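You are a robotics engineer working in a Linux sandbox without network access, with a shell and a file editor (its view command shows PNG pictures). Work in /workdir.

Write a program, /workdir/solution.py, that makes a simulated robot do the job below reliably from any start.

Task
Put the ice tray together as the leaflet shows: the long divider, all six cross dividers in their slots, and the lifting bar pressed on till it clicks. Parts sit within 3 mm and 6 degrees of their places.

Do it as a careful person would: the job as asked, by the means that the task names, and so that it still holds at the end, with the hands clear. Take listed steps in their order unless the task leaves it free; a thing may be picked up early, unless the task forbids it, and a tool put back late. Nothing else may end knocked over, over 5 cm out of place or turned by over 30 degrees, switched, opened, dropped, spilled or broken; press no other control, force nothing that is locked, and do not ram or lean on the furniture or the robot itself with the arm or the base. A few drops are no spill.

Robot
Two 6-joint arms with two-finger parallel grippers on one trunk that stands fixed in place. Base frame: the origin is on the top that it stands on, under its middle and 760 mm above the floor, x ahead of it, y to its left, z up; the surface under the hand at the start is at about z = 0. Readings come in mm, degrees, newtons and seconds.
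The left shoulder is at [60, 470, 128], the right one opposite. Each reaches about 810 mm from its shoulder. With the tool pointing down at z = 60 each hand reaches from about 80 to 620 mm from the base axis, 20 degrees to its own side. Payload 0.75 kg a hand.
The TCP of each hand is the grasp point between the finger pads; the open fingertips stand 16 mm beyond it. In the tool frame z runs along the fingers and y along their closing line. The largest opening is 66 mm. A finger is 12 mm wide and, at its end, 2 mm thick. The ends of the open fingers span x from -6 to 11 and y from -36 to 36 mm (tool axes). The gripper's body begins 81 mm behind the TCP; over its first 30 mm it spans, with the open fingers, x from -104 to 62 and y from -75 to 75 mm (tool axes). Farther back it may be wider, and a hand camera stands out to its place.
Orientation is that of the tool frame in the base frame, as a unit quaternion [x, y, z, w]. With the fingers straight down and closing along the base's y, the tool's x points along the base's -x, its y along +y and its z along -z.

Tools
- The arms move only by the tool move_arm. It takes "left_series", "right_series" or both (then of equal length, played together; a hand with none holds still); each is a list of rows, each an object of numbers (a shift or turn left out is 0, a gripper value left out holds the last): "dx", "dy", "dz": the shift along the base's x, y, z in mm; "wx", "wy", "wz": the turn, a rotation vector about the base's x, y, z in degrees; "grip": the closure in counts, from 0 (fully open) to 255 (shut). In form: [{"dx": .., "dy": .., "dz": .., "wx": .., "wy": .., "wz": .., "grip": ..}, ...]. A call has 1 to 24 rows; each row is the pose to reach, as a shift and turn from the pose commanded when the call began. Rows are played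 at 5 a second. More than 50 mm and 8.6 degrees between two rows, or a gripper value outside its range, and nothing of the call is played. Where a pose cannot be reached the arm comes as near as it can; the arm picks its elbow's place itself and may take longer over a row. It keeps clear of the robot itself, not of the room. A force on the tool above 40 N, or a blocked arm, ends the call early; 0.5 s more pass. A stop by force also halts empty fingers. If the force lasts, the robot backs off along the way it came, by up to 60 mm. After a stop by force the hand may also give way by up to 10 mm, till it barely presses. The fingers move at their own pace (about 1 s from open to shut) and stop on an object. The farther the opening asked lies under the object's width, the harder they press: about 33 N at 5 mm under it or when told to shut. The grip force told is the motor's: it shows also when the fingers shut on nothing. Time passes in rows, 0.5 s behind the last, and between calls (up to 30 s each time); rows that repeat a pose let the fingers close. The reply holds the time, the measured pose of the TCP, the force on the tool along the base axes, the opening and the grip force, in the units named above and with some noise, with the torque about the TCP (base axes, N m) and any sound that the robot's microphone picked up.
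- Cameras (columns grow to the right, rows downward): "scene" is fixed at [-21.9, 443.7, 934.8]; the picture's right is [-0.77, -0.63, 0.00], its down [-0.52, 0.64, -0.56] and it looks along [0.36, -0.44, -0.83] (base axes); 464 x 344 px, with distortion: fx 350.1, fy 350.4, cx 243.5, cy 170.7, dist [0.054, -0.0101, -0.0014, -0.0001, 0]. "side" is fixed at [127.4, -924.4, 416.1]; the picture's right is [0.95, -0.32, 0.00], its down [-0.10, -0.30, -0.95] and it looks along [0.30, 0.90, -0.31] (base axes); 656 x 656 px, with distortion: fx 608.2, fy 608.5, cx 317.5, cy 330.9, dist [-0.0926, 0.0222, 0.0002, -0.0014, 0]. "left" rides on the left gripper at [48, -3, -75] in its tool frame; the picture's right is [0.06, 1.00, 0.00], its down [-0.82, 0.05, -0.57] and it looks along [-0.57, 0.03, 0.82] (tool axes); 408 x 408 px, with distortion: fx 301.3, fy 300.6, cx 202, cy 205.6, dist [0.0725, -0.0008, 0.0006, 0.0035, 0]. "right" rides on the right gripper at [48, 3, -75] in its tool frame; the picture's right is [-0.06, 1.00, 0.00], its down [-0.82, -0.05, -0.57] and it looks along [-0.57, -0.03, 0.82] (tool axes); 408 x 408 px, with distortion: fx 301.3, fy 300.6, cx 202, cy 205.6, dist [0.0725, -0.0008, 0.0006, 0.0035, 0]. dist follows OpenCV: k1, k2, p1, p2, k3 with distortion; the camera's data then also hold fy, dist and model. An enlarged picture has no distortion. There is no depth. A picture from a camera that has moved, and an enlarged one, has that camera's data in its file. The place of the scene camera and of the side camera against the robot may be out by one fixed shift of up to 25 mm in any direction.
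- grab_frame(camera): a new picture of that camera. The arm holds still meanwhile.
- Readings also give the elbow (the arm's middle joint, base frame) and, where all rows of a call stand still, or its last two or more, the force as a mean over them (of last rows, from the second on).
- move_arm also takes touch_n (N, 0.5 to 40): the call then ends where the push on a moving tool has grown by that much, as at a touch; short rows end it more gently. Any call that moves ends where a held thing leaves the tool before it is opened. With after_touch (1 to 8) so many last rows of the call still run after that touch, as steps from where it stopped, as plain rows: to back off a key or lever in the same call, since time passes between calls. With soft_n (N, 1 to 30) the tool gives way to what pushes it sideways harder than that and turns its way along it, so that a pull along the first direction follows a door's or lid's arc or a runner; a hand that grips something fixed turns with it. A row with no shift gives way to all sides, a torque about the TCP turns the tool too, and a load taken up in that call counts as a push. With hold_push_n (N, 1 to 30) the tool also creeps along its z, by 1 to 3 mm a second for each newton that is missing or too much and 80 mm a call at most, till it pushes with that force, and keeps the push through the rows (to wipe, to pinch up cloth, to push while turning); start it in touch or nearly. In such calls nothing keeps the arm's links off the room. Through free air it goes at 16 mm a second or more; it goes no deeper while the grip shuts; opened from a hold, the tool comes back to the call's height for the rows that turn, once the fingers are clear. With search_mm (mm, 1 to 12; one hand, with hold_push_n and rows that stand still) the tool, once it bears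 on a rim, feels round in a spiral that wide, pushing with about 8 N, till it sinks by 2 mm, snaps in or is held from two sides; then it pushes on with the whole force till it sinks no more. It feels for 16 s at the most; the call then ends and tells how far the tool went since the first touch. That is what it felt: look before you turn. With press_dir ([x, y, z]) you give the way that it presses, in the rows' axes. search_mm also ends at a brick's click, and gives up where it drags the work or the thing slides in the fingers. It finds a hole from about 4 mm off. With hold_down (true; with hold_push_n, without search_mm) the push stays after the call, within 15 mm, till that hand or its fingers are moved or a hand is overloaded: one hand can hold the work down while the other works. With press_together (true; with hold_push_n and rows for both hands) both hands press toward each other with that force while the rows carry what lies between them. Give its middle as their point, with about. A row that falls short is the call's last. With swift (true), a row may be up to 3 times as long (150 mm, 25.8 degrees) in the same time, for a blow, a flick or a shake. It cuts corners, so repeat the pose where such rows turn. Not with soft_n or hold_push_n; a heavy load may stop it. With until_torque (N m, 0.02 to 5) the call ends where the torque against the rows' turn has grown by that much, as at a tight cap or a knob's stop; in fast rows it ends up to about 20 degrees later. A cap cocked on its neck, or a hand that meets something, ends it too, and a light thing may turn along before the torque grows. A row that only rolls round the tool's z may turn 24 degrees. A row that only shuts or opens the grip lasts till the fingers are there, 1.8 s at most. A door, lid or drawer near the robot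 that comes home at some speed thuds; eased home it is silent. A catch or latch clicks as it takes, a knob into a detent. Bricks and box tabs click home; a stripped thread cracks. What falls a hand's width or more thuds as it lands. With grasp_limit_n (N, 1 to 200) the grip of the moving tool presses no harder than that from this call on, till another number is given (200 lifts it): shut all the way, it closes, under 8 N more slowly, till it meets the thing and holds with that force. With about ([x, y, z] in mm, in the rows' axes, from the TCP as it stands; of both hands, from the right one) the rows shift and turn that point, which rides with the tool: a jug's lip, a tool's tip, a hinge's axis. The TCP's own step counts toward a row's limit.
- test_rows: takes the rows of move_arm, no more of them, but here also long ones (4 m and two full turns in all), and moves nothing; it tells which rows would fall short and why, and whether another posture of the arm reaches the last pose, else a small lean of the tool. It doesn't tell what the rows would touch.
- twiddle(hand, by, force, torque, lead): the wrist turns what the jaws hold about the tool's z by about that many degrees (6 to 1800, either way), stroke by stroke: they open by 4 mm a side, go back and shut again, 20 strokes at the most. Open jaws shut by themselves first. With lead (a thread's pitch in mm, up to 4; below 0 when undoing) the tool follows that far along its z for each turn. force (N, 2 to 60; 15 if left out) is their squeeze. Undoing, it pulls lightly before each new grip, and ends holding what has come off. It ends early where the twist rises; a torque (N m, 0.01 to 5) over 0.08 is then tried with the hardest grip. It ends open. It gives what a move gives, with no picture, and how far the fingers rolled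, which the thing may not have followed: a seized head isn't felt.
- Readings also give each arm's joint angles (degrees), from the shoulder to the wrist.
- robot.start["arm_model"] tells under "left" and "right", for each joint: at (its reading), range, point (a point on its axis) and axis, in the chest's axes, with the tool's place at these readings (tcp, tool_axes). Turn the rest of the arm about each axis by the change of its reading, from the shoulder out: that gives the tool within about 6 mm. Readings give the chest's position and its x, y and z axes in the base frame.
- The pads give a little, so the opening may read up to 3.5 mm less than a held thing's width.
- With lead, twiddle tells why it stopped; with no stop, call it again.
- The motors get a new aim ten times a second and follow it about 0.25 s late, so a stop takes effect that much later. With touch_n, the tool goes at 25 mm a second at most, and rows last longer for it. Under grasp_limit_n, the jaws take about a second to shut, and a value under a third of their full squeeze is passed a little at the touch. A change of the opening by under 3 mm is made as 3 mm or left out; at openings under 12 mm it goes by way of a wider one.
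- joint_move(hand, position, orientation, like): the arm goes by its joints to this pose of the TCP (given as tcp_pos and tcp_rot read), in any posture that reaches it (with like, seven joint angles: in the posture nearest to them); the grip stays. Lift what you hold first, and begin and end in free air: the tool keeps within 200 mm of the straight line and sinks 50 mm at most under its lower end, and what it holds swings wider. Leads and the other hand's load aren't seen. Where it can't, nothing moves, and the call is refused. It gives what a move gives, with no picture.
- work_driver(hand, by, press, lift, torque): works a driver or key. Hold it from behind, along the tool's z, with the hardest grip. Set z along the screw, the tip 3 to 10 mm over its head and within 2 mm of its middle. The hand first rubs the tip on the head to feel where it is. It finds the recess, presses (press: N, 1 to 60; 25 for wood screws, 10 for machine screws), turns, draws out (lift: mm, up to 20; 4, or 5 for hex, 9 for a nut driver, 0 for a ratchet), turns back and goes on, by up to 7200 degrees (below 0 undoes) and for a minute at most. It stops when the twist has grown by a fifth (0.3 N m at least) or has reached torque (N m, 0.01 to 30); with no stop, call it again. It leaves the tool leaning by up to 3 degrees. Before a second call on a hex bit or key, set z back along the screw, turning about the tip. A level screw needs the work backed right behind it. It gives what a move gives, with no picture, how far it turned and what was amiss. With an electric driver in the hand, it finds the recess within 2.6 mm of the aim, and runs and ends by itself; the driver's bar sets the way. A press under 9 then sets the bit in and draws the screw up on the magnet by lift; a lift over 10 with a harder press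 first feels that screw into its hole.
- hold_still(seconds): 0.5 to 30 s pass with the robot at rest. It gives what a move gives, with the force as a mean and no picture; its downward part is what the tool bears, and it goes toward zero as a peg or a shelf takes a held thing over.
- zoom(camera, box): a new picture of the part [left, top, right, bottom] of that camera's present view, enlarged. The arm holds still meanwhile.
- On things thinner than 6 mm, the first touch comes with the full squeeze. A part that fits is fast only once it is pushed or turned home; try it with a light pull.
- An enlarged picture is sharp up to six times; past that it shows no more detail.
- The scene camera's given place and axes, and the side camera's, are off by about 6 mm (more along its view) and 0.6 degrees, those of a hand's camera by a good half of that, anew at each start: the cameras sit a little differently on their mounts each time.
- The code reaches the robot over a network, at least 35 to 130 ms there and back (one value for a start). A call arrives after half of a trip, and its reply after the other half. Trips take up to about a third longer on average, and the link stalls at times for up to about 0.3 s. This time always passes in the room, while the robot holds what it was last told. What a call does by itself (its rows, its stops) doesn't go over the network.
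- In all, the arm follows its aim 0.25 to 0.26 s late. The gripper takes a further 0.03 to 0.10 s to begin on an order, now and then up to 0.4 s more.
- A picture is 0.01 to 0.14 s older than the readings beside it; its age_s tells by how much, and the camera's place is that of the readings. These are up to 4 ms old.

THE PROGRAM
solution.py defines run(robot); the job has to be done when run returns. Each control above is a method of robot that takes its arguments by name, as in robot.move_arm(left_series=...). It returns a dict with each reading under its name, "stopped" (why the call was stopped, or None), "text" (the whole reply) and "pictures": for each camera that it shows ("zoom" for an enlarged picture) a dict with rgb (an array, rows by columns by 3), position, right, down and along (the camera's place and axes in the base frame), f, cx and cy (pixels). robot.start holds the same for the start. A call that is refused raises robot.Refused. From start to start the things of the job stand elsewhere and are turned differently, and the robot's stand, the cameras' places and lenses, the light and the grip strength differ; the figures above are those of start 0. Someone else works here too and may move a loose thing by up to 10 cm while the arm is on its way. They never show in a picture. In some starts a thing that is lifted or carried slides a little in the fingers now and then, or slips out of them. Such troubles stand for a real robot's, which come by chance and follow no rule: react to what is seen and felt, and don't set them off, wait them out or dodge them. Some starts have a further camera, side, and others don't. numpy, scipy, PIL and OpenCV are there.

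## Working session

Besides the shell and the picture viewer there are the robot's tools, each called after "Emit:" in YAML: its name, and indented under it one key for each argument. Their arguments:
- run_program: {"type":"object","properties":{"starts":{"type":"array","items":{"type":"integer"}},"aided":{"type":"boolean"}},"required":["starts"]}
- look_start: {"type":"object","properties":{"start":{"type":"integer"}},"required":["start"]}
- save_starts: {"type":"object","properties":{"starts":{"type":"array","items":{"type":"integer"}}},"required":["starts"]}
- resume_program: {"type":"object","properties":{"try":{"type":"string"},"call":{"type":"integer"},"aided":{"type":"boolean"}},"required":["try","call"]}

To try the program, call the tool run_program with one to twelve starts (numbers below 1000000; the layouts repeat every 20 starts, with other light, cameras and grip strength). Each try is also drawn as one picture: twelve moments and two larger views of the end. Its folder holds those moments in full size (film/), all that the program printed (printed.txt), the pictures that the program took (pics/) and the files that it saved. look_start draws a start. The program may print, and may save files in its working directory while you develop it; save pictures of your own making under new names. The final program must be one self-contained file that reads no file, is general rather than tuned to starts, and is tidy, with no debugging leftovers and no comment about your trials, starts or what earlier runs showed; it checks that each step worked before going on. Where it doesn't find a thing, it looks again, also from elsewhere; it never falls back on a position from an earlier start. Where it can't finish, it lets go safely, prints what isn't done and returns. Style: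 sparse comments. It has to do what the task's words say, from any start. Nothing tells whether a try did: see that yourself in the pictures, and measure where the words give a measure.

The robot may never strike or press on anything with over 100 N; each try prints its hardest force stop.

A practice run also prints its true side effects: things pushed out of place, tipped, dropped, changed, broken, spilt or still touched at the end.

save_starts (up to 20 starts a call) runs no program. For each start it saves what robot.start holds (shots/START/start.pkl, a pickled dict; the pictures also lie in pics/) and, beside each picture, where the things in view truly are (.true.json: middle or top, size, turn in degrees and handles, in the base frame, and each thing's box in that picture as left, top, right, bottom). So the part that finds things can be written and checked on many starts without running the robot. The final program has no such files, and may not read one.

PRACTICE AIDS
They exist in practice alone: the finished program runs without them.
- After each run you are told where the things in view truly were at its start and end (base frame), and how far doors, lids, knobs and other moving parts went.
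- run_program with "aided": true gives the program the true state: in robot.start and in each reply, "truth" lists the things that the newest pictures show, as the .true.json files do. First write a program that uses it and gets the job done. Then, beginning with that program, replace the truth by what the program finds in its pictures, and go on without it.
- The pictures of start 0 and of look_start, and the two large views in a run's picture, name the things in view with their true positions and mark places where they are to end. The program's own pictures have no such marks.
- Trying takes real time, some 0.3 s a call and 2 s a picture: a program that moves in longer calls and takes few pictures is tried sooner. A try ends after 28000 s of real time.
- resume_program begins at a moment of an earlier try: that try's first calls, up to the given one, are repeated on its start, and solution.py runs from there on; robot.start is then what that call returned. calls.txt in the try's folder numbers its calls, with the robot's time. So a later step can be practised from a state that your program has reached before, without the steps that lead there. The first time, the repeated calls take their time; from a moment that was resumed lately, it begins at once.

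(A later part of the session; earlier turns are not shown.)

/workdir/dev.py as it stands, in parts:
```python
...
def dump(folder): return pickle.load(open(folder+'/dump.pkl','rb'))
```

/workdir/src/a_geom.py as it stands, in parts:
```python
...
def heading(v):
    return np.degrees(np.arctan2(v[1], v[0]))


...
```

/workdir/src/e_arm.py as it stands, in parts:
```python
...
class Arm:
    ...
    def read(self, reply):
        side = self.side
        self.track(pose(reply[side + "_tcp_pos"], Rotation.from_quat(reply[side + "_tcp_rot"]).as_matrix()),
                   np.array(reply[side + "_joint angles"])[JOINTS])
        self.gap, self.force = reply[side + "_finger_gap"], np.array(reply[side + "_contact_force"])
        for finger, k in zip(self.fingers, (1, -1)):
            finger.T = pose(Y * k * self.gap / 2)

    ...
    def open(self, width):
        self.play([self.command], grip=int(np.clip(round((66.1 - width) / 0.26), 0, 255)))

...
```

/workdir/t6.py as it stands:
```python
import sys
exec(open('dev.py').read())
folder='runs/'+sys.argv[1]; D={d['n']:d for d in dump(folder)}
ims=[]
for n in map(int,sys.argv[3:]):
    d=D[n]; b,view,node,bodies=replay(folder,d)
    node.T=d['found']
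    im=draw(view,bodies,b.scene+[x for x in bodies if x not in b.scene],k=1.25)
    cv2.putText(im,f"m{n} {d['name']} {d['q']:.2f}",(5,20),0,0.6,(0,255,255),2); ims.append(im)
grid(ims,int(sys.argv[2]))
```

Emit:
run_program:
  starts: [137,9,0]

```text
start 137: the program ran to its end; ended at 383 s after 153 calls; force stops 0; side effects: none; picture: runs/043_start137/film.png
truly, at the start (base frame, mm): ice tray middle [341.0, -11.0, 18.0], turned 87.0 degrees; long divider middle [329.0, -310.0, 31.0], turned -88.0 degrees; cross divider middle [308.0, 355.0, 34.0], turned 0.0 degrees; cross divider middle [308.0, 317.0, 34.0], turned 0.0 degrees; cross divider middle [308.0, 279.0, 34.0], turned 0.0 degrees; cross divider middle [308.0, 241.0, 34.0], turned 0.0 degrees; cross divider middle [308.0, 203.0, 34.0], turned 0.0 degrees; cross divider middle [308.0, 165.0, 34.0], turned 0.0 degrees; lifting bar middle [269.0, -312.0, 34.0], turned -88.0 degrees; divider rack middle [308.0, 260.0, 11.0], turned -90.0 degrees; coffee mill crank middle [650.0, -14.0, 237.0], turned to 0.0 degrees (shut 0.0, open 360.0); drying board middle [299.0, -311.0, 11.0], turned -88.0 degrees; ice tray leaflet middle [624.0, -281.0, 133.0], turned -98.0 degrees; nutcracker lever middle [667.0, 412.0, 200.0], turned to 100.0 degrees (shut 0.0, open 100.0); nutcracker middle [527.0, 412.0, 29.0], turned -90.0 degrees; crisper box middle [475.0, 556.0, 86.0], turned -90.0 degrees
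truly, at the end (base frame, mm): ice tray middle [257.0, -32.0, 18.0], turned 21.0 degrees; long divider middle [329.0, -310.0, 31.0], turned -88.0 degrees; cross divider middle [308.0, 355.0, 34.0], turned 0.0 degrees; cross divider middle [308.0, 317.0, 34.0], turned 0.0 degrees; cross divider middle [308.0, 279.0, 34.0], turned 0.0 degrees; cross divider middle [308.0, 241.0, 34.0], turned 0.0 degrees; cross divider middle [308.0, 203.0, 34.0], turned 0.0 degrees; cross divider middle [308.0, 165.0, 34.0], turned 0.0 degrees; lifting bar middle [269.0, -312.0, 34.0], turned -88.0 degrees; divider rack middle [308.0, 260.0, 11.0], turned -90.0 degrees; drying board middle [299.0, -311.0, 11.0], turned -88.0 degrees; coffee mill crank middle [650.0, -14.0, 237.0], turned to 0.0 degrees (shut 0.0, open 360.0); nutcracker middle [527.0, 412.0, 29.0], turned -90.0 degrees; nutcracker lever middle [667.0, 412.0, 200.0], turned to 100.0 degrees (shut 0.0, open 100.0); crisper box middle [475.0, 556.0, 86.0], turned -90.0 degrees
truly, parts that move: coffee mill crank turns from 0 (shut) to 360 (open) degrees: 0 at the start, 0 to 0 on the way, 0 at the end; nutcracker lever turns from 0 (shut) to 100 (open) degrees: 100 at the start, 100 to 100 on the way, 100 at the end
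Trying again: the tray is not where it was.
Not done: long divider, cross divider 1, cross divider 2, cross divider 3, cross divider 4, cross divider 5, cross divider 6, lifting bar.

start 9: the program ran to its end; ended at 344 s after 125 calls; force stops 0; side effects: none; picture: runs/043_start9/film.png
truly, at the start (base frame, mm): ice tray middle [258.0, -20.0, 18.0], turned -90.0 degrees; long divider middle [276.0, -311.0, 31.0], turned -86.0 degrees; cross divider middle [258.0, 345.0, 34.0], turned 1.0 degrees; cross divider middle [259.0, 307.0, 34.0], turned 1.0 degrees; cross divider middle [259.0, 269.0, 34.0], turned 1.0 degrees; cross divider middle [260.0, 231.0, 34.0], turned 1.0 degrees; cross divider middle [260.0, 193.0, 34.0], turned 1.0 degrees; cross divider middle [261.0, 155.0, 34.0], turned 1.0 degrees; lifting bar middle [316.0, -328.0, 13.0], turned 94.0 degrees; coffee mill crank middle [600.0, -14.0, 237.0], turned to 0.0 degrees (shut 0.0, open 360.0); nutcracker lever middle [617.0, 412.0, 200.0], turned to 100.0 degrees (shut 0.0, open 100.0); divider rack middle [259.0, 250.0, 11.0], turned -89.0 degrees; nutcracker middle [477.0, 412.0, 29.0], turned -90.0 degrees; crisper box middle [493.0, 572.0, 86.0], turned -90.0 degrees; drying board middle [246.0, -313.0, 11.0], turned -86.0 degrees; ice tray leaflet middle [599.0, -308.0, 133.0], turned -86.0 degrees
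truly, at the end (base frame, mm): ice tray middle [256.0, -28.0, 18.0], turned -156.0 degrees; long divider middle [276.0, -311.0, 31.0], turned -86.0 degrees; cross divider middle [258.0, 345.0, 34.0], turned 1.0 degrees; cross divider middle [259.0, 307.0, 34.0], turned 1.0 degrees; cross divider middle [259.0, 269.0, 34.0], turned 1.0 degrees; cross divider middle [260.0, 231.0, 34.0], turned 1.0 degrees; cross divider middle [260.0, 193.0, 34.0], turned 1.0 degrees; cross divider middle [261.0, 155.0, 34.0], turned 1.0 degrees; lifting bar middle [316.0, -328.0, 13.0], turned 94.0 degrees; divider rack middle [259.0, 250.0, 11.0], turned -89.0 degrees; drying board middle [246.0, -313.0, 11.0], turned -86.0 degrees; coffee mill crank middle [600.0, -14.0, 237.0], turned to 0.0 degrees (shut 0.0, open 360.0); nutcracker middle [477.0, 412.0, 29.0], turned -90.0 degrees; nutcracker lever middle [617.0, 412.0, 200.0], turned to 100.0 degrees (shut 0.0, open 100.0); ice tray leaflet middle [599.0, -308.0, 133.0], turned -86.0 degrees; folded blue t-shirt middle [216.0, -376.0, -195.0], turned -91.0 degrees
truly, parts that move: coffee mill crank turns from 0 (shut) to 360 (open) degrees: 0 at the start, 0 to 0 on the way, 0 at the end; nutcracker lever turns from 0 (shut) to 100 (open) degrees: 100 at the start, 100 to 100 on the way, 100 at the end
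Not done: long divider, cross divider 1, cross divider 2, cross divider 3, cross divider 4, cross divider 5, cross divider 6, lifting bar.

start 0: the program ran to its end; ended at 330 s after 118 calls; force stops 0; side effects: none; picture: runs/043_start0/film.png
truly, at the start (base frame, mm): ice tray middle [314.0, 22.0, 18.0], turned -86.0 degrees; long divider middle [334.0, -292.0, 31.0], turned -92.0 degrees; cross divider middle [308.0, 405.0, 34.0], turned 0.0 degrees; cross divider middle [308.0, 367.0, 34.0], turned 0.0 degrees; cross divider middle [308.0, 329.0, 34.0], turned 0.0 degrees; cross divider middle [308.0, 291.0, 34.0], turned 0.0 degrees; cross divider middle [308.0, 253.0, 34.0], turned 0.0 degrees; cross divider middle [308.0, 215.0, 34.0], turned 0.0 degrees; lifting bar middle [274.0, -290.0, 34.0], turned -92.0 degrees; divider rack middle [308.0, 310.0, 11.0], turned -90.0 degrees; crisper box middle [475.0, 606.0, 86.0], turned -90.0 degrees; nutcracker lever middle [667.0, 462.0, 200.0], turned to 100.0 degrees (shut 0.0, open 100.0); coffee mill crank middle [650.0, 36.0, 237.0], turned to 0.0 degrees (shut 0.0, open 360.0); drying board middle [304.0, -291.0, 11.0], turned -92.0 degrees; nutcracker middle [527.0, 462.0, 29.0], turned -90.0 degrees
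truly, at the end (base frame, mm): ice tray middle [250.0, 29.0, 18.0], turned -21.0 degrees; long divider middle [334.0, -292.0, 31.0], turned -92.0 degrees; cross divider middle [308.0, 405.0, 34.0], turned 0.0 degrees; cross divider middle [308.0, 367.0, 34.0], turned 0.0 degrees; cross divider middle [308.0, 329.0, 34.0], turned 0.0 degrees; cross divider middle [308.0, 291.0, 34.0], turned 0.0 degrees; cross divider middle [308.0, 253.0, 34.0], turned 0.0 degrees; cross divider middle [308.0, 215.0, 34.0], turned 0.0 degrees; lifting bar middle [274.0, -290.0, 34.0], turned -92.0 degrees; drying board middle [304.0, -291.0, 11.0], turned -92.0 degrees; divider rack middle [308.0, 310.0, 11.0], turned -90.0 degrees; ice tray leaflet middle [647.0, -317.0, 133.0], turned -90.0 degrees; coffee mill crank middle [650.0, 36.0, 237.0], turned to 0.0 degrees (shut 0.0, open 360.0)
truly, parts that move: nutcracker lever turns from 0 (shut) to 100 (open) degrees: 100 at the start, 100 to 100 on the way, 100 at the end; coffee mill crank turns from 0 (shut) to 360 (open) degrees: 0 at the start, 0 to 0 on the way, 0 at the end
Not done: long divider, cross divider 1, cross divider 2, cross divider 3, cross divider 4, cross divider 5, cross divider 6, lifting bar.
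```

```bash
cd /workdir && for s in 137 9 0; do echo == $s; L=runs/043_start$s/log.txt; grep -c "stand aside" $L; grep -i "trouble\|FORCE\|STOPPED" $L | cut -c1-160; grep distance $L | awk '{print $NF}' | sort -n | tr '\n' ' '; echo; done; grep -v '^\[.*\] m0 ' runs/043_start137/log.txt | grep -B22 -A12 TROUBLE | cut -c1-170
```

```text
== 137
8
[ 38  69.5] TROUBLE the tray is not where it was
-124 -96 -59 -58 -53 -41 -37 -20 -9 3 8 12 13 23 25 26 29 30 30 32 32 33 33 34 36 37 37 38 
== 9
14
-150 -114 -99 -86 -78 -76 -48 -45 -39 -36 -33 -20 -6 -4 5 5 17 18 38 38 
== 0
9
-121 -102 -63 -55 -53 -38 -14 -7 -1 1 2 3 3 10 10 10 15 15 16 17 18 18 18 18 23 27 28 29 
[ 21  34.0] m013 F lifting  q=0.41 d=[  4.6  16.6 -13.1  19.   -1.5   1.1] s=[ 6.  7.  7. 10.  8.  3.] t=0.8
[ 21  34.0] m014 F lifting  q=0.32 d=[  4.4 -23.5   1.5  -7.3  -0.5   2.6] s=[ 6.  7.  7. 10.  8.  3.] t=0.8
[ 21  34.0] m015 F lifting  q=0.44 d=[  1.9  -0.2 -12.5  -0.1  -0.1   0.2] s=[5. 2. 3. 5. 2. 2.] t=0.8
[ 21  34.0] m016 F lifting  q=0.60 d=[-21.5   0.2   0.    0.2  -0.   -0.2] s=[5. 2. 3. 5. 2. 2.] t=0.6
[ 21  34.0] m017 F lifting  q=0.61 d=[29.8 -0.2 -0.2 -0.3  0.3 -0. ] s=[5. 2. 3. 5. 2. 2.] t=0.6
[ 21  34.0] m018 F lifting  q=0.45 d=[  2.1  -0.2 -12.7   0.    0.3  -0. ] s=[5. 2. 3. 5. 2. 2.] t=0.8
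[ 21  34.0] inspect [0.73, 0.52, 0.52, 0.46, 0.34, 0.47, 0.59, 0.74, 0.48] (array([ 266.7, -317. ,   18.4]), array([-0.4, -0.1, 10. ]))
[ 23  46.1] m019 L tray     q=0.86 d=[ 5.6  6.8  3.3 -0.8  0.2  3. ] s=[7.4 9.4 4.3 1.  0.9 1.7] t=1.0
[ 24  51.4] > find tray 
[ 24  51.4] distance right 223 37
[ 27  54.8] m020 R tray     q=0.93 d=[ 0.1 -1.2 -1.7 -0.3 -0.2  1.5] s=[8.5 8.7 4.  0.4 0.6 3.1] t=0.5
[ 28  54.8] m021 L tray     q=0.89 d=[-3.8 -2.9 -0.1 -0.1  0.  -0.2] s=[3.2 3.8 0.9 0.2 0.1 0.6] t=0.5
[ 28  54.8] > slide_tray 
[ 29  57.5] distance right 38 8
[ 32  64.6] distance right 32 32
[ 33  66.6] distance right 34 34
[ 34  67.6] distance right 36 36
[ 35  68.6] distance right 37 37
[ 38  69.5] m022 L tray     q=0.14 d=[ 0.6  3.3 -2.4 -0.1 -0.1  0.3] s=[0.7 0.6 0.5 0.1 0.1 0.2] t=0.8
[ 38  69.5] m023 L tray     Wq=0.18 d=[ 1.1 -0.2  0.2  0.2  0.2  6.3] s=[0.7 0.6 0.5 0.1 0.1 0.2] t=1.3
[ 38  69.5] m024 R tray     q=0.06 d=[ 2.  -0.1  1.2  0.  -0.4 -0.5] s=[2.7 3.  3.1 0.4 0.5 0.5] t=0.8
[ 38  69.5] m025 R tray     Wq=0.09 d=[10.1 23.5 -2.1  0.4 -0.1  8.7] s=[2.7 3.  3.1 0.4 0.5 0.5] t=1.7
[ 38  69.5] TROUBLE the tray is not where it was
[ 38  69.5] > withdraw
[ 40  78.2] distance right 23 23
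[ 42  82.2] > survey
[ 43  82.2] m026 L jaws     q=0.86 d=[-0.  -0.2 -0.2 -0.  -0.2 -0.2] s=[0.2 0.2 0.2 0.1 0.1 0.1] t=0.3
[ 44  82.2] m027 R jaws     q=0.97 d=[-0.1  0.   0.4 -0.2  0.  -0. ] s=[0.2 0.2 0.2 0.1 0.1 0.1] t=0.3
[ 44  82.2] > find board 
[ 47  86.6] m028 R board    q=0.81 d=[-1.8  2.4  1.2 -0.1  0.8  1. ] s=[9.1 8.6 3.8 0.6 0.7 3.1] t=0.5
[ 47  86.6] > find rack 
[ 50  91.3] m029 L rack     q=0.78 d=[-0.7 -3.3 -1.8  0.7  0.3 -1.5] s=[8.1 7.7 2.3 0.4 0.5 3.1] t=0.7
[ 50  91.3] > find tray 
[ 53  96.5] m030 R tray     q=0.92 d=[-0.6 -5.7 -2.5 -0.9  0.6  1.5] s=[8.9 8.8 3.7 0.4 0.5 3.1] t=0.4
[ 53  96.5] > locate lifting bar
```

```bash
cd /workdir && python3 t6.py 043_start137 3 21 22 24 && python3 - <<'EOF'
exec(open('/workdir/dev.py').read())
for d in dump('runs/043_start137'):
    if d['name']=='tray': print(d['n'],round(d['q'],2),d['found'][:3,3],round(heading(d['found'][:3,0])))
EOF
```

```text
6 0.95 [343.9 -27.7   0.1] 82
19 0.86 [341.1 -20.1   3.3] 87
20 0.93 [332.6 -12.9  -1.7] 86
21 0.89 [333.9 -18.7  -0.2] 86
22 0.14 [329.8 -16.5  -2.5] 87
23 0.18 [333.3 -16.2   0.2] 93
24 0.06 [333.3 -15.3   1.2] 86
25 0.09 [310.3  -5.8  -2.1] 95
30 0.92 [427.6 -23.1  -2.5] 86
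43 0.89 [428.1 -19.4   3.2] 87
44 0.88 [423.  -21.3   0.4] 87
45 0.7 [421.4 -10.1   8.5] 87
46 0.87 [427.3 -15.5   0.1] 87
47 0.86 [427.2 -12.9  -1.4] 87
48 0.95 [251.8 -32.3  -0.6] 21
49 0.9 [250.6 -36.1   5.2] 21
```

View /tmp/m.png

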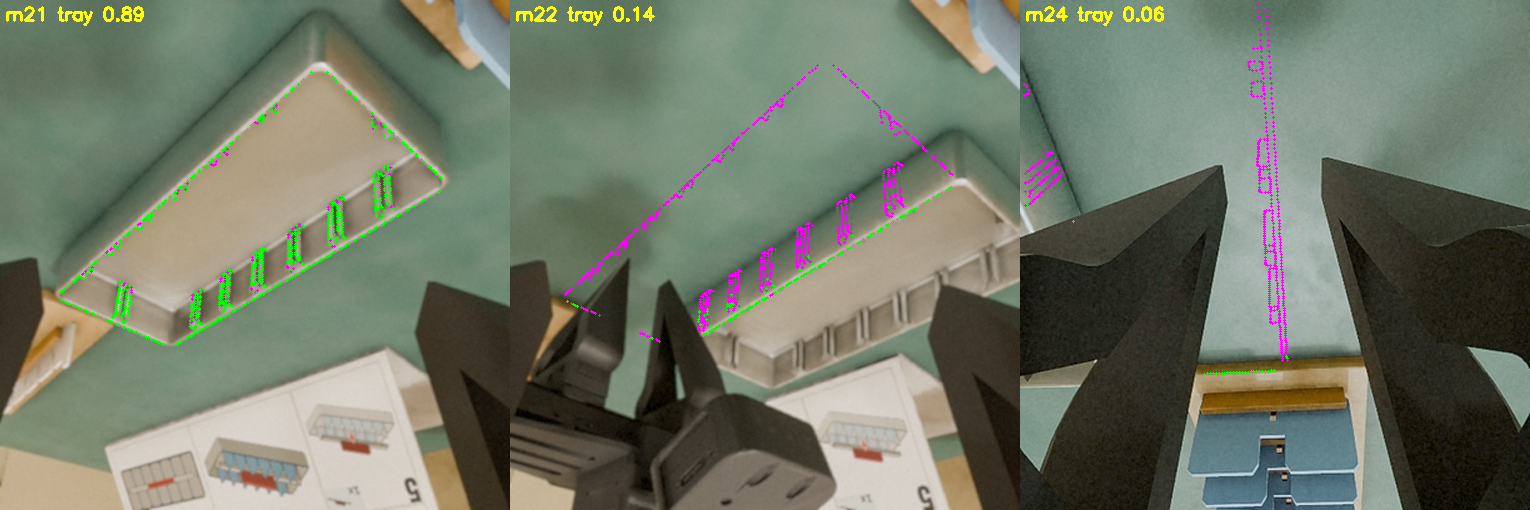

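```bash
cd /workdir && ls && cat build.py && wc -l src/*.py
```

```text
__pycache__
big.py
build.py
dev.py
exp
lay.py
lay2.py
lint.py
m.py
mont.py
old
pics
runs
shots
solution.py
src
start0
t1.py
t10.py
t11.py
t12.py
t13.py
t14.py
t2.py
t20.py
t21.py
t22.py
t23.py
t24.py
t3.py
t4.py
t5.py
t6.py
t7.py
t8.py
t9.py
import sys,glob
mode=sys.argv[1] if len(sys.argv)>1 else 'debug'
parts=[open(f).read().rstrip('\n')+'\n' for f in sorted(glob.glob('/workdir/src/[a-y]_*.py'))]
s='\n\n'.join(parts)
if mode!='final':
    s+="\nINJECT = %r"%(sys.argv[2] if len(sys.argv)>2 else None)+"\nPICS = %s\nTRACE = %r\n"%(mode=='debug',['survey','pick','insert','hand_over','press','find','locate','recover','set_down','slide_tray','release','review','withdraw','press_on_top'])+open('/workdir/src/z_debug.py').read()
else:
    s=''.join(l for l in s.splitlines(True) if not l.strip().startswith('log('))
open('/workdir/solution.py','w').write(s)
compile(s,'solution.py','exec'); print(len(s.splitlines()),'lines')
   80 src/a_geom.py
  179 src/b_shape.py
  314 src/c_vision.py
   79 src/d_belief.py
  299 src/e_arm.py
  337 src/f_scene.py
  540 src/g_job.py
  223 src/z_debug.py
 2051 total
```

```bash
cd /workdir && cat src/e_arm.py
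```

```text
# ---------------------------------------------------------------- arms

JOINTS = [0, 1, 3, 4, 5, 6]
KEYS = ("dx", "dy", "dz", "wx", "wy", "wz")


class Trouble(Exception):
    pass


class Knock(Trouble):
    pass


class Chain(Node):
    """An arm's joints; as a node it stands at the tool, and a nudge changes the joints' offsets."""

    def __init__(self, model, chest):
        super().__init__()
        self.home = np.array(model["at"])[JOINTS]
        self.limits = np.array(model["range"])[JOINTS]
        self.points = np.array(model["point"])[JOINTS] + chest
        self.axes = unit(np.array(model["axis"])[JOINTS])
        u, _, vt = np.linalg.svd(np.array(model["tool_axes"]).T)
        self.rest = pose(np.array(model["tcp"]) + chest, u @ vt)
        self.q, self.offsets = self.home.copy(), np.zeros(6)

    def links(self, q):
        """The tool's pose, and a point and the axis of each joint."""
        R, p, points, axes = np.eye(3), np.zeros(3), [], []
        for point, axis, angle in zip(self.points, self.axes, q - self.home):
            points.append(R @ point + p)
            axes.append(R @ axis)
            R = R @ rot(axis * angle)
            p = points[-1] - R @ point
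        return pose(p, R) @ self.rest, np.array(points), np.array(axes)

    def forward(self, q):
        return self.links(q)[0]

    def jacobian(self, q):
        T, points, axes = self.links(q)
        return T, np.vstack([np.cross(axes, T[:3, 3] - points).T * RAD, axes.T])

    def solve(self, T, q):
        q = np.array(q, float)
        for _ in range(40):
            now, J = self.jacobian(q)
            error = np.r_[T[:3, 3] - now[:3, 3], rotvec(T[:3, :3] @ now[:3, :3].T)]
            if np.abs(error).max() < 0.01:
                return q
            step = np.linalg.solve(J.T @ J + 1e-4 * np.eye(6), J.T @ error)
            q += step * min(1.0, 25 / np.abs(step).max())
        return None

    def reach(self, T, margin=5.0):
        """The readings at which the tool truly has this pose, elbow up; None if they are out of range."""
        wrist = apply(T @ inv(self.rest), self.points[4]) - self.points[0]
        turn = wrap(heading(wrist) - heading(self.points[4] - self.points[0]))
        q = np.array([self.home[0] + turn * self.axes[0, 2], 0, 90, 0, 80, 0])
        q[5] = heading(self.forward(q)[:3, :3].T @ T[:3, 0]) * np.sign(self.axes[5] @ self.rest[:3, 2])
        q = self.solve(T, q)
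        if q is None or norm(wrist[:2]) < 130:
            return None
        q = wrap(q - self.offsets)
        return q if self.allows(q, margin) else None

    def allows(self, q, margin):
        inside = np.all(q >= self.limits[:, 0] + margin) and np.all(q <= self.limits[:, 1] - margin)
        return inside and min(q[2], q[4]) > 8 + margin

    def motion(self, frame):
        T, J = self.jacobian(self.q + self.offsets)
        return adjoint(inv(frame) @ pose(T[:3, 3])) @ J

    def nudge(self, step):
        self.offsets = self.offsets + step
        self.T = self.forward(self.q + self.offsets)


class Arm:
    """Moves by the joints, each commanded past its goal by what its friction holds back."""
    LAG = np.array([[-0.17, -1.8, -0.9, -0.15, -0.25, -0.2], [0.17, -0.3, 0.0, 0.15, 0.3, 0.2]])
    STILL = np.array([0.07, 0.1, 0.15, 0.2, 0.2, 0.25])

    def __init__(self, robot, side, belief):
        self.robot, self.side, self.belief = robot, side, belief
        self.tool = Chain(robot.start["arm_model"][side], np.array(robot.start["chest position"]))
        self.jaws = Node(parent=self.tool)
        self.fingers = [Node(parent=self.jaws, shape=finger_shape(k)) for k in (1, -1)]
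        self.bodies = self.fingers + [Node(parent=self.tool, shape=palm_shape())]
        self.read(robot.start)
        self.lens = robot.start["pictures"][side]
        self.mount = inv(self.tool.T) @ camera_pose(self.lens)
        self.camera = Node(self.mount, self.tool)
        self.command, self.in_step, self.lags, self.heard = self.tool.q.copy(), False, [], ""
        self.partner, self.offering, self.inward = None, False, 1 if side == "right" else -1
        self.aside = self.tool.reach(pose(self.tool.points[0] * [1, 1, 0] + (220, 0, 280), DOWN))
        belief.scene += self.bodies
        belief.reset(self.tool, [1.3, 1.0, 1.3, 2.5, 2.5, 3.0])
        belief.reset(self.camera, [3, 3, 3, 0.35, 0.35, 0.35])

    def track(self, T, near):
        """Takes in the tool's pose as the motors tell it, with the joints at about these angles."""
        tool, q = self.tool, self.tool.solve(T, near)
        q = near if q is None or np.abs(q - near).max() > 3 else q
        travel = np.abs(q - tool.q).max()
        tool.q = q
        tool.nudge(0)
        if travel > 0.4:
            self.belief.doubt(tool, [min(0.25, 0.03 + 0.005 * travel)] * 6)

    def read(self, reply):
        side = self.side
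        self.track(pose(reply[side + "_tcp_pos"], Rotation.from_quat(reply[side + "_tcp_rot"]).as_matrix()),
                   np.array(reply[side + "_joint angles"])[JOINTS])
        self.gap, self.force = reply[side + "_finger_gap"], np.array(reply[side + "_contact_force"])
        for finger, k in zip(self.fingers, (1, -1)):
            finger.T = pose(Y * k * self.gap / 2)

    def lag(self, q):
        """Command minus reading for each joint near q, when it has run down and when it has run up."""
        total, weight = 0.02 * self.LAG, np.full((2, 6), 0.02)
        for age, (at, way, lag) in enumerate(self.lags[::-1]):
            w = np.array([way < 0, way > 0]) * np.exp(-0.5 * (norm((at - q)[1:3]) / 12) ** 2) * 0.97 ** age
            total, weight = total + w * lag, weight + w
        return total / weight

    def play(self, commands, grip=None):
        """Runs through these joint commands."""
        path = [self.command]
        for q in commands:
            step = untwist(inv(self.tool.forward(path[-1])) @ self.tool.forward(q))
            path += list(np.linspace(path[-1], q, 2 + int(max(norm(step[:3]) / 45, norm(step[3:]) / 7.8)))[1:])
        for k in range(1, len(path), 24):
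            start, rows = self.tool.forward(self.command), []
            for T in map(self.tool.forward, path[k:k + 24]):
                step = np.r_[T[:3, 3] - start[:3, 3], rotvec(T[:3, :3] @ start[:3, :3].T)]
                rows.append(dict(zip(KEYS, map(float, step)), **({} if grip is None else {"grip": grip})))
            self.command = path[k:k + 24][-1]
            self.check(self.robot.move_arm(**{self.side + "_series": rows}))

    def check(self, reply):
        self.read(reply)
        self.in_step &= not reply["stopped"]
        self.heard += str(reply.get("heard", ""))
        if reply["stopped"]:
            self.command = self.tool.q + self.lag(self.tool.q).mean(0)
            if "left the tool" in reply["stopped"]:
                raise Trouble(f"the part slipped out of the {self.side} hand")
            raise Knock(f"the {self.side} arm was {reply['stopped']}")

    def resume(self):
        """In free air: makes the command known again after a stop."""
        if not self.in_step:
            T, self.in_step = self.tool.forward(self.command), True
            self.check(self.robot.joint_move(hand=self.side, position=T[:3, 3].tolist(),
                                             orientation=Rotation.from_matrix(T[:3, :3]).as_quat().tolist(),
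                                             like=np.insert(self.command, 2, 0).tolist()))

    def line(self, goal, speed):
        """Readings along a straight way of the tool, eased at both ends."""
        tool, start = self.tool, self.tool.q
        first, last = tool.forward(start)[:3, 3], tool.forward(goal)[:3, 3]
        poses = [tool.forward(q) for q in np.linspace(start, goal, 9)]
        turn = 8 * max(norm(untwist(inv(a) @ b)[3:]) for a, b in zip(poses, poses[1:]))
        count = 1 + int(max(norm(last - first) / (0.2 * speed), turn / 7.5))
        times = np.arange(count + 1) / count
        if count > 3:
            times = np.r_[0, 0.35 / count, times[1:-1], 1 - 0.35 / count, 1]
        plain = start + np.outer(times, goal - start)
        path = [tool.solve(pose(first + (last - first) * t, tool.forward(q)[:3, :3]), q) for t, q in zip(times, plain)]
        return np.array(path) if all(q is not None and tool.allows(q, 1.0) for q in path) else plain

    def follow(self, path, free=True):
        path, self.offering = np.array(path), False
        moving = np.ptp(path, axis=0) > self.STILL
        path[:, ~moving] = path[0, ~moving]
        ways = np.sign(np.diff(path, axis=0))
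        lags = np.array([self.lag(q) for q in path])
        commands = path + lags.mean(1) + np.vstack([ways[:1], ways]) * (lags[:, 1] - lags[:, 0]) / 2
        self.play(commands)
        if free and norm(self.tool.forward(self.tool.q)[:3, 3] - self.tool.forward(path[-1])[:3, 3]) > 30:
            self.command, self.in_step = self.tool.q + self.lag(self.tool.q).mean(0), False
            raise Trouble(f"the {self.side} arm fell short")
        if free and norm(self.force) > 24:
            raise Trouble(f"the {self.side} hand met something")
        if free and self.in_step and norm(self.force) < 15:
            way = ways[-1]
            origin = np.where(way > 0, path.min(0), path.max(0))
            moved = (self.tool.q - origin) * way > 2 * self.STILL
            stuck = ~moved & ((path[-1] - origin) * way > 4 * self.STILL)
            self.lags.append((self.tool.q, way * (moved | stuck), self.command - self.tool.q + 0.3 * way * stuck))

    def angles(self, T):
        q = self.tool.reach(T, 2.0)
        if q is None:
            raise Trouble(f"the {self.side} arm cannot reach its next pose")
        return q

    def balls(self, q):
        """Centres and radii of balls that enclose the arm at these readings."""
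        T, points, _ = self.tool.links(q)
        hand = apply(T, [(0, 0, -150), (-15, 0, -100), (0, 0, -45), (0, 0, 0)])
        return np.vstack([*np.linspace(points[[1, 2]], points[[2, 4]], 5), hand]), np.r_[[55] * 10, 70, 95, 60, 40]

    def distance(self, q, partner_q):
        """How far the two arms keep from each other; height counts for less, so that they do not cross."""
        (a, ra), (b, rb) = self.balls(q), self.partner.balls(partner_q)
        return (norm((a[:, None] - b) * [1, 1, 0.6], axis=2) - ra[:, None] - rb).min()

    def passes(self, path):
        distances = [self.distance(q, self.partner.tool.q) for q in path]
        log("distance", self.side, round(distances[0]), round(min(distances)), quiet=min(distances) > 40)
        return min(distances) > min(0, distances[0] - 5)

    def has_room(self, T):
        """Whether the tool can take this pose, if need be with the other arm standing aside."""
        q = self.tool.reach(T)
        return q is not None and self.distance(q, self.partner.aside) > 20

    def stand_aside(self):
        path = self.line(self.aside, 160)
        if self.tool.T[2, 3] > 100 and self.passes(path):
            log("stand aside", self.side)
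            self.follow(path)

    def go(self, T, speed=160.0, free=True):
        """Moves in a straight line; in free air the other arm makes way, unless it holds a part out to this one."""
        path = self.line(self.angles(T), speed)
        if free and not self.partner.offering and not self.passes(path):
            self.partner.stand_aside()
            if not self.passes(path):
                raise Trouble("the arms are in each other's way")
        self.follow(path, free)

    def retreat(self, T):
        """Draws back to T, or up by the shoulder where T is out of reach."""
        q = self.tool.reach(T, 2.0)
        self.follow(self.line(self.tool.q - [0, 12, 0, 0, 0, 0] if q is None else q, 60), free=False)

    def wiggle(self, first, last, radius, turns):
        """Circles on its way from one pose to another, so that an edge finds its slot."""
        path = [self.tool.q]
        for t in np.linspace(0, 1, 6 * turns + 1)[1:]:
            offset = rot(Z * 360 * turns * t) @ X * radius * min(1, 5 * t, 5 * (1 - t))
            path.append(self.angles(pose(offset) @ first @ twist(t * untwist(inv(first) @ last))))
        self.follow(path, free=False)

    def settle(self, T, tolerance=1.2, rounds=5):
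        """Goes to T in free air and corrects by the readings."""
        for _ in range(rounds):
            self.go(T, 60)
            error = self.tool.T[:3, 3] - T[:3, 3]
            if norm(error * [1, 1, 0.5]) < tolerance and norm(untwist(inv(T) @ self.tool.T)[3:]) < 0.8:
                break

    def feel(self):
        """Rocks the joints a little to learn their friction here."""
        q = self.tool.q
        if not any(norm((at - q)[1:3]) < 10 and way[1] < 0 and way[2] for at, way, _ in self.lags):
            for k in (1, 0):
                self.follow(self.line(q + k * np.array([1, -3, -2.5, 1.5, 2, 1.5]), 60))

    def open(self, width):
        self.play([self.command], grip=int(np.clip(round((66.1 - width) / 0.26), 0, 255)))

    def shut(self, width):
        """Grips a thing of this width."""
        self.play([self.command], grip=255)
        self.play([self.command] * 2)
        log("gap", self.gap, width)
        if not max(1.0, width - 3.5) < self.gap < width + 2.5:
            raise Trouble(f"the {self.side} hand did not get the grip it meant")

    def look(self, points=None):
        """A picture from the hand's camera, enlarged on these points."""
        height, width = self.lens["rgb"].shape[:2]
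        box = [0, 0, width, height]
        if points is not None:
            P = apply(inv(self.camera.world()), points)
            uv = P[:, :2] / np.maximum(P[:, 2:], 1) * self.lens["f"] + [self.lens["cx"], self.lens["cy"]]
            side = int(np.clip(np.ptp(uv, axis=0).max() * 1.1 + 14, 80, min(width, height)))
            corner = np.clip((uv.min(0) + uv.max(0) - side) / 2, 0, [width - side, height - side]).astype(int)
            box = [int(v) for v in (*corner, *(corner + side))]
        reply = self.robot.zoom(camera=self.side, box=box)
        self.heard += str(reply.get("heard", ""))
        picture = reply["pictures"]["zoom"]
        log("m0 creep", self.side, untwist(inv(self.tool.forward(self.tool.q)) @ camera_pose(picture) @ inv(self.mount)) * [1, 1, 1, 10, 10, 10])
        self.track(camera_pose(picture) @ inv(self.mount), self.tool.q)  # a resting arm creeps
        return View(picture, self.camera)

    def viewpoint(self, target, distance, azimuth, slope, off=18):
        """The tool's pose for looking at target along this azimuth, slope degrees from straight down."""
        R = rot(Z * azimuth) @ rot(Y * (off - slope)) @ DOWN
        back = rot(Z * azimuth) @ rot(-Y * slope) @ Z
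        return pose(np.asarray(target) + distance * back - R @ self.camera.T[:3, 3], R)
```

```bash
cd /workdir && sed -n 1,290p src/g_job.py
```

```text
# ---------------------------------------------------------------- the job

class Job(Scene):
    def __init__(self, robot):
        super().__init__(robot)
        self.troubles = Trouble, robot.Refused, np.linalg.LinAlgError
        self.tray_home, self.open_steps = None, list(self.parts)

    def stretch(self, poses):
        """For tray poses (x, y, yaw), how far from a shoulder its farthest slot lies."""
        axis = SLOTS[-1] * np.c_[np.cos(poses[:, 2] * RAD), np.sin(poses[:, 2] * RAD)]
        return np.max([norm(poses[:, :2] + k * axis - arm.tool.points[0, :2], axis=1)
                       for arm in self.arms for k in (1, -1)], axis=0)

    def room(self, start, goal):
        """Whether the tray can slide from start to goal without meeting anything."""
        ring = np.array(rectangle(-123, 123, -51, 51))
        rim = np.c_[np.linspace(ring, np.roll(ring, 1, 0), 12).reshape(-1, 2), np.zeros(48)]
        things = [t for t in self.obstacles(self.tray) if t.parent is None]
        gaps = []
        for p in np.linspace(start, goal, 9):
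            points = apply(flat(*p), rim)
            gaps.append(min((np.abs(apply(inv(t.world()), points))[:, :2] - t.size[:2] / 2).max(1).min() for t in things))
        return min(gaps) > min(8, gaps[0] - 1) and gaps[-1] > 14

    def tray_now(self):
        return np.array([*self.tray.T[:2, 3], heading(self.tray.T[:3, 0])])

    def move_tray(self, wish, stretch=np.inf):
        """Slides the tray as near to wish as the room and this limit on the stretch allow."""
        now = self.tray_now()
        moves = np.mgrid[-200:201:10, -200:201:10, -90:91:6].reshape(3, -1).T
        goals = wish + moves[np.argsort(norm(moves * [1, 1, 1.3], axis=1))]
        for goal in goals[(self.stretch(goals) < stretch) & (goals[:, 0] > 235)]:
            if self.room(now, goal):
                return self.slide_tray(flat(*goal))
        print("There is no room to move the tray.")

    def tray_in_reach(self):
        return self.stretch(self.tray_now()[None])[0] < 562

    def bring_tray(self):
        """Sees to it that both hands reach all slots with the fingers upright."""
        if not self.tray_in_reach():
            self.tray_home = self.tray_now() if self.tray_home is None else self.tray_home
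            self.move_tray(self.tray_now(), 548)

    def return_tray(self):
        if self.tray_home is not None and not self.open_steps:
            self.check_tray(self.left)
            way = self.tray_home - self.tray_now()
            way[2] = wrap(way[2], 180)
            if norm(way * [1, 1, 1.7]) > 25:
                self.move_tray(self.tray_now() + way)

    def approach_tray(self, arm, T):
        """Brings an empty hand to this pose in the tray's frame and looks with both cameras."""
        arm.settle(self.tray.world() @ T)
        if not any([self.see(view, self.tray) for view in (arm.partner.look(self.tray_outline()), arm.look())]):
            raise Trouble("the tray is not where it was")

    def slide_tray(self, goal):
        """Takes the tray by its wall and slides it over the table."""
        start, options = self.tray.world(), []
        for arm, side, turn in itertools.product(self.arms, *[(np.eye(4), TURNED)] * 2):
            G = side @ flat(0, 49.5, 0) @ turn @ pose((PAD, 0, 39), DOWN)
            ends = [arm.tool.reach(raised(T @ G, 60)) for T in (start, goal)]
            if all(q is not None for q in ends) and abs(ends[0][5] - ends[1][5]) < 150 and not self.held(arm):
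                options.append((max(abs(q[5]) / 10 - q[2] for q in ends), arm, G))
        if not options:
            raise Trouble("the tray is out of reach")
        _, arm, G = min(options, key=lambda o: o[0])
        watcher = arm.partner
        self.watch_from(watcher)
        arm.open(24)
        arm.go(raised(start @ G, 100))
        arm.feel()
        for height in (55, 26):
            self.approach_tray(arm, raised(G, height))
        arm.settle(raised(self.tray.world() @ G, 20))
        arm.go(self.tray.world() @ G, 60)
        arm.shut(3)
        held = inv(arm.tool.T) @ self.tray.world()
        arm.go(goal @ G, 70, free=False)
        behind = (goal @ G - arm.tool.T)[:3, 3] * [1, 1, 0]
        log("behind", behind, arm.force)
        arm.go(pose(behind.clip(-20, 20)) @ goal @ G, 70, free=False)
        T = arm.tool.T @ held
        self.tray.T = flat(T[0, 3], T[1, 3], heading(T[:3, 0]))
        self.belief.reset(self.tray, [4, 4, 0.3, 0.05, 0.05, 3])
        arm.open(24)
        arm.go(raised(arm.tool.T, 100), 100, free=False)
        self.see(arm.look(), self.tray)
        self.check_tray(watcher)

    def meeting(self, giver, part, grasp):
        """Where a part held by its edges can be passed on: its pose and the other hand's grasp."""
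        sign = giver.inward
        taken = min(part.face_grasps(), key=lambda g: g.T[0, 0] * grasp.T[0, 3])
        up, across = unit(np.array([0, sign, 1])), unit(np.array([0, sign, -1])) * grasp.T[1, 2]
        for x, y in itertools.product((280, 240, 320), (0, -50, -100)):
            T = pose((x, y * sign, 160), np.array([np.cross(across, up), across, up]).T)
            if all(arm.tool.reach(back(T @ g.T, d)) is not None
                   for arm, g in ((giver, grasp), (giver.partner, taken)) for d in (0, 110)):
                return T, taken
        return None

    def choose(self, part):
        """The cost, the hand and the grasp for taking the part with most room to spare."""
        options = [(np.inf, None, None)]
        for grasp in part.grasps():
            tool = self.reach_for(part, grasp)
            lean = np.degrees(np.arccos(-tool[2, 2].clip(-1, 1)))
            room = self.leeway(part, hull(tool, grasp.width, grasp.opening)) if lean < 50 else -np.inf
            for arm in self.arms if room > -3 else ():
                ends = [arm.tool.reach(back(tool, d)) for d in (0, 90)]
                if all(q is not None for q in ends) and (not grasp.by_edges or self.meeting(arm, part, grasp)):
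                    # a tightly folded arm is stiff, a stretched one soft and unsure
                    posture = max(ends[0][2] - 125, 0) / 3 + max(90 - ends[0][2], 0) / 30 + abs(ends[0][5]) / 200
                    repeats = sum(a is arm and np.allclose(g.T, grasp.T) for a, g in part.tried)
                    options.append((grasp.cost - 4 * min(room, 2.5) + lean / 20 + posture + 2 * repeats, arm, grasp))
        log("grasp", part.name, *[(round(float(o[0]), 1), o[1].side, o[2].cost, bool(o[2].upside_down), o[2].T[:3, 3]) for o in sorted(options[1:], key=lambda o: o[0])[:2]])
        return min(options, key=lambda o: o[0])

    def put_off(self, part):
        """Cross dividers are alike, so one that is hemmed in waits for the others; gives the part to take."""
        easy, steps = -4, self.open_steps
        spares = [c for c in steps if c in self.crosses and not any(map(self.tray.covers, c.outline()))]
        if part in spares and not self.holder(part) and self.choose(part)[0] > easy:
            order = sorted(spares, key=lambda c: max(self.choose(c)[0], easy))
            for cross, (k, place) in zip(order, [(steps.index(c), c.place) for c in spares]):
                steps[k], cross.place = cross, place
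            part.lost = part is not steps[0] and part.parent is None
        return steps[0]

    def reach_for(self, part, grasp):
        """The tool's pose for this grasp; a part that leans in a slot would jam, so it is taken upright."""
        T = part.world() @ grasp.T @ pose(Z * TIP)
        if part.world()[2, 2] > np.cos(10 * RAD):
            T[:3, :3] = rot(Z * heading(part.world()[:3, 0])) @ grasp.T[:3, :3]
        return back(T, TIP)

    def see_part(self, arm, part):
        """Updates a part that is about to be taken from the hand's own picture."""
        view, stand = arm.look(), part.parent if part.parent in self.fixtures else None
        seen = stand and self.see(view, stand)
        if stand and stand.lost:
            raise Trouble(f"the {stand.name} is not where it was")
        if part.parent is None:
            self.see_nearest(view, part.middle())
        # seen edge-on, a loose divider tells little of its distance
        edge_on = abs(unit(view.eye() - part.middle()) @ part.world()[:3, 1]) < 0.15 and part is not self.bar
        vague = np.array([5, 0, 15, 0, 5, 0]) * (edge_on and not stand)
        if not self.belief.measure(view, part, slack=np.array([4, 3, 3, 5, 4, 2]), vague=vague) and not seen:
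            raise Trouble(f"the {part.name} is not where it was")

    def take(self, arm, part, grasp):
        """Closes in on the part along the fingers and grips it."""
        wide = min(66, grasp.width + 33)  # wide-open fingers leave the camera a better view
        roomy = self.leeway(part, hull(back(self.reach_for(part, grasp), grasp.depth + 6), wide)) > 6
        arm.open(wide if roomy else grasp.opening)
        arm.go(back(self.reach_for(part, grasp), 90))
        arm.feel()
        self.see_part(arm, part)
        for distance in (grasp.depth + 14, grasp.depth + 6):
            arm.settle(back(self.reach_for(part, grasp), distance))
            self.see_part(arm, part)
        arm.open(grasp.opening)
        arm.settle(back(self.reach_for(part, grasp), grasp.depth + 3))
        arm.go(self.reach_for(part, grasp), 60)
        log("at grasp", untwist(inv(part.world() @ grasp.T) @ arm.tool.T))
        arm.shut(grasp.width)
        offset = untwist(grasp.T @ inv(arm.tool.T) @ part.world())
        part.parent, part.T, part.grasp = arm.tool, inv(grasp.T) @ twist(offset * grasp.free), grasp
        self.belief.reset(part, 0.35 + grasp.free * [1.2, 1.2, 1.2, 0, 0.7, 0.7] + np.r_[0, 0, 0, 3, 0, 0] * grasp.by_edges)

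    def see_held(self, part, *views):
        """Updates a part in a hand, where it may have slid."""
        self.belief.doubt(part, 0.12 + part.grasp.free * [1.5, 1.5, 2.5, 0, 1.5, 1.5])
        seen, slack = False, 1 + part.grasp.free * [6, 6, 8, 0, 10, 10]
        for view in views:
            seen |= self.belief.measure(view, part, slack=None if seen else slack)
        return seen

    def holder(self, part):
        return next((arm for arm in self.arms if part.parent is arm.tool), None)

    def pick(self, part):
        if part.parent in self.fixtures:
            self.belief.reset(part, [1.5, 0.4, 0.2, 3, 0.1, 0.3])
        _, arm, grasp = self.choose(part)
        if arm is None:
            raise Trouble(f"the {part.name} is out of reach")
        part.tried.append((arm, grasp))
        self.watch_from(arm.partner)
        self.take(arm, part, grasp)

    def draw_out(self, part):
        """Raises a part off its seat; circling keeps it from taking others out of the tray with it."""
        arm = self.holder(part)
        if self.tray.covers(part.middle()):
            arm.wiggle(arm.tool.T, raised(arm.tool.T, 25), 1.2, 5)
        else:
            arm.go(raised(arm.tool.T, 25), 50, free=False)

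    def lift(self, part):
        arm = self.holder(part)
        start, stands = arm.tool.T, [t for t in (self.rack, self.board) if t.covers(part.middle())]
        self.draw_out(part)
        arm.go(raised(arm.tool.T, 65), free=False)
        view = arm.look()
        self.see_held(part, view)
        log("in hand", untwist(part.grasp.T @ part.T))
        for stand in stands:
            if not self.see(view, stand) and self.hangs(stand, view, arm.tool.T @ inv(start)):
                arm.go(start, 50, free=False)
                self.leave_part(part)
                raise Trouble(f"the {stand.name} came up with the {part.name}")

    def hangs(self, stand, view, motion):
        """Whether the picture shows the rack or the board moved along with the hand."""
        rest, stand.T = stand.T, motion @ stand.T
        quality = self.belief.match([view], stand, [stand], slack=np.array([3, 3, 6, 5, 8, 3]))[0]
        stand.T = rest
        return quality > 0.55

    def leave_part(self, part):
        arm = self.holder(part)
        self.lose(part)
        arm.open(part.grasp.opening + 6)
        arm.retreat(back(arm.tool.T, 110))

    def hand_over(self, part):
        """Passes a part that is held by its edges to the other hand, which takes it by its faces."""
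        giver, grasp = self.holder(part), part.grasp
        T, taken = self.meeting(giver, part, grasp)
        self.watch_from(giver.partner)
        giver.go(T @ inv(part.T), 120)
        self.see_held(part, giver.look())
        log("in hand", untwist(part.grasp.T @ part.T))
        giver.offering = True
        self.take(giver.partner, part, taken)
        giver.open(grasp.opening)
        giver.go(back(giver.tool.T, 90), 80, free=False)
        self.watch_from(giver)
        self.see_held(part, self.holder(part).look())
        log("in hand", untwist(part.grasp.T @ part.T))

    def aim(self, part, height):
        """The tool's pose that holds the part this high over its place."""
        return raised(self.tray.world() @ part.place, height) @ inv(part.T)

    def error(self, part):
        """How far the part is from its place, which it may take either way round."""
        return min((untwist(inv(self.tray.world() @ part.place @ turn) @ part.world()) for turn in (np.eye(4), TURNED)),
                   key=lambda error: norm(error[3:]))

    def in_place(self, part, height=0.0):
        error = self.error(part)
        return norm(error[:2]) < 2.8 and abs(error[2]) < 2.5 + height and norm(error[3:]) < 4

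    def watch(self, part):
        """Both cameras look at the tray and the part in the hand; gives how far it is from its place."""
        arm = self.holder(part)
        views = arm.partner.look(np.vstack([self.tray_outline(), part.outline()])), arm.look()
        if not any([self.see(view, self.tray) for view in views]):
            raise Trouble("the tray is not where it was")
        if not self.see_held(part, *views):
            raise Trouble(f"the {part.name} is not to be seen in the hand")
        log("error", self.error(part), untwist(part.grasp.T @ part.T))
        return self.error(part)

    def check_way_up(self, part):
        view, T = self.holder(part).partner.look(part.outline()), part.T
        quality = self.belief.match([view], part, [part])[0]
        part.T = T @ part.flip
        if quality < 0.75 and self.belief.match([view], part, [part], slack=2 * part.grasp.free)[0] > quality + 0.12:
            part.grasp = part.inverted(part.grasp)
        else:
            part.T = T

    def well_held(self, part):
        """Whether the part is the right way up and the fingers will have room at its place."""
        grasp = part.grasp
        return not grasp.upside_down and self.leeway(part, hull(self.aim(part, -3), grasp.width, grasp.opening)) > 0

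    def insert(self, part):
        """Carries the part over its slot and threads it in."""
        arm, entry, options = self.holder(part), part.entry, []
        for part.place in (part.place, part.place @ TURNED):
```

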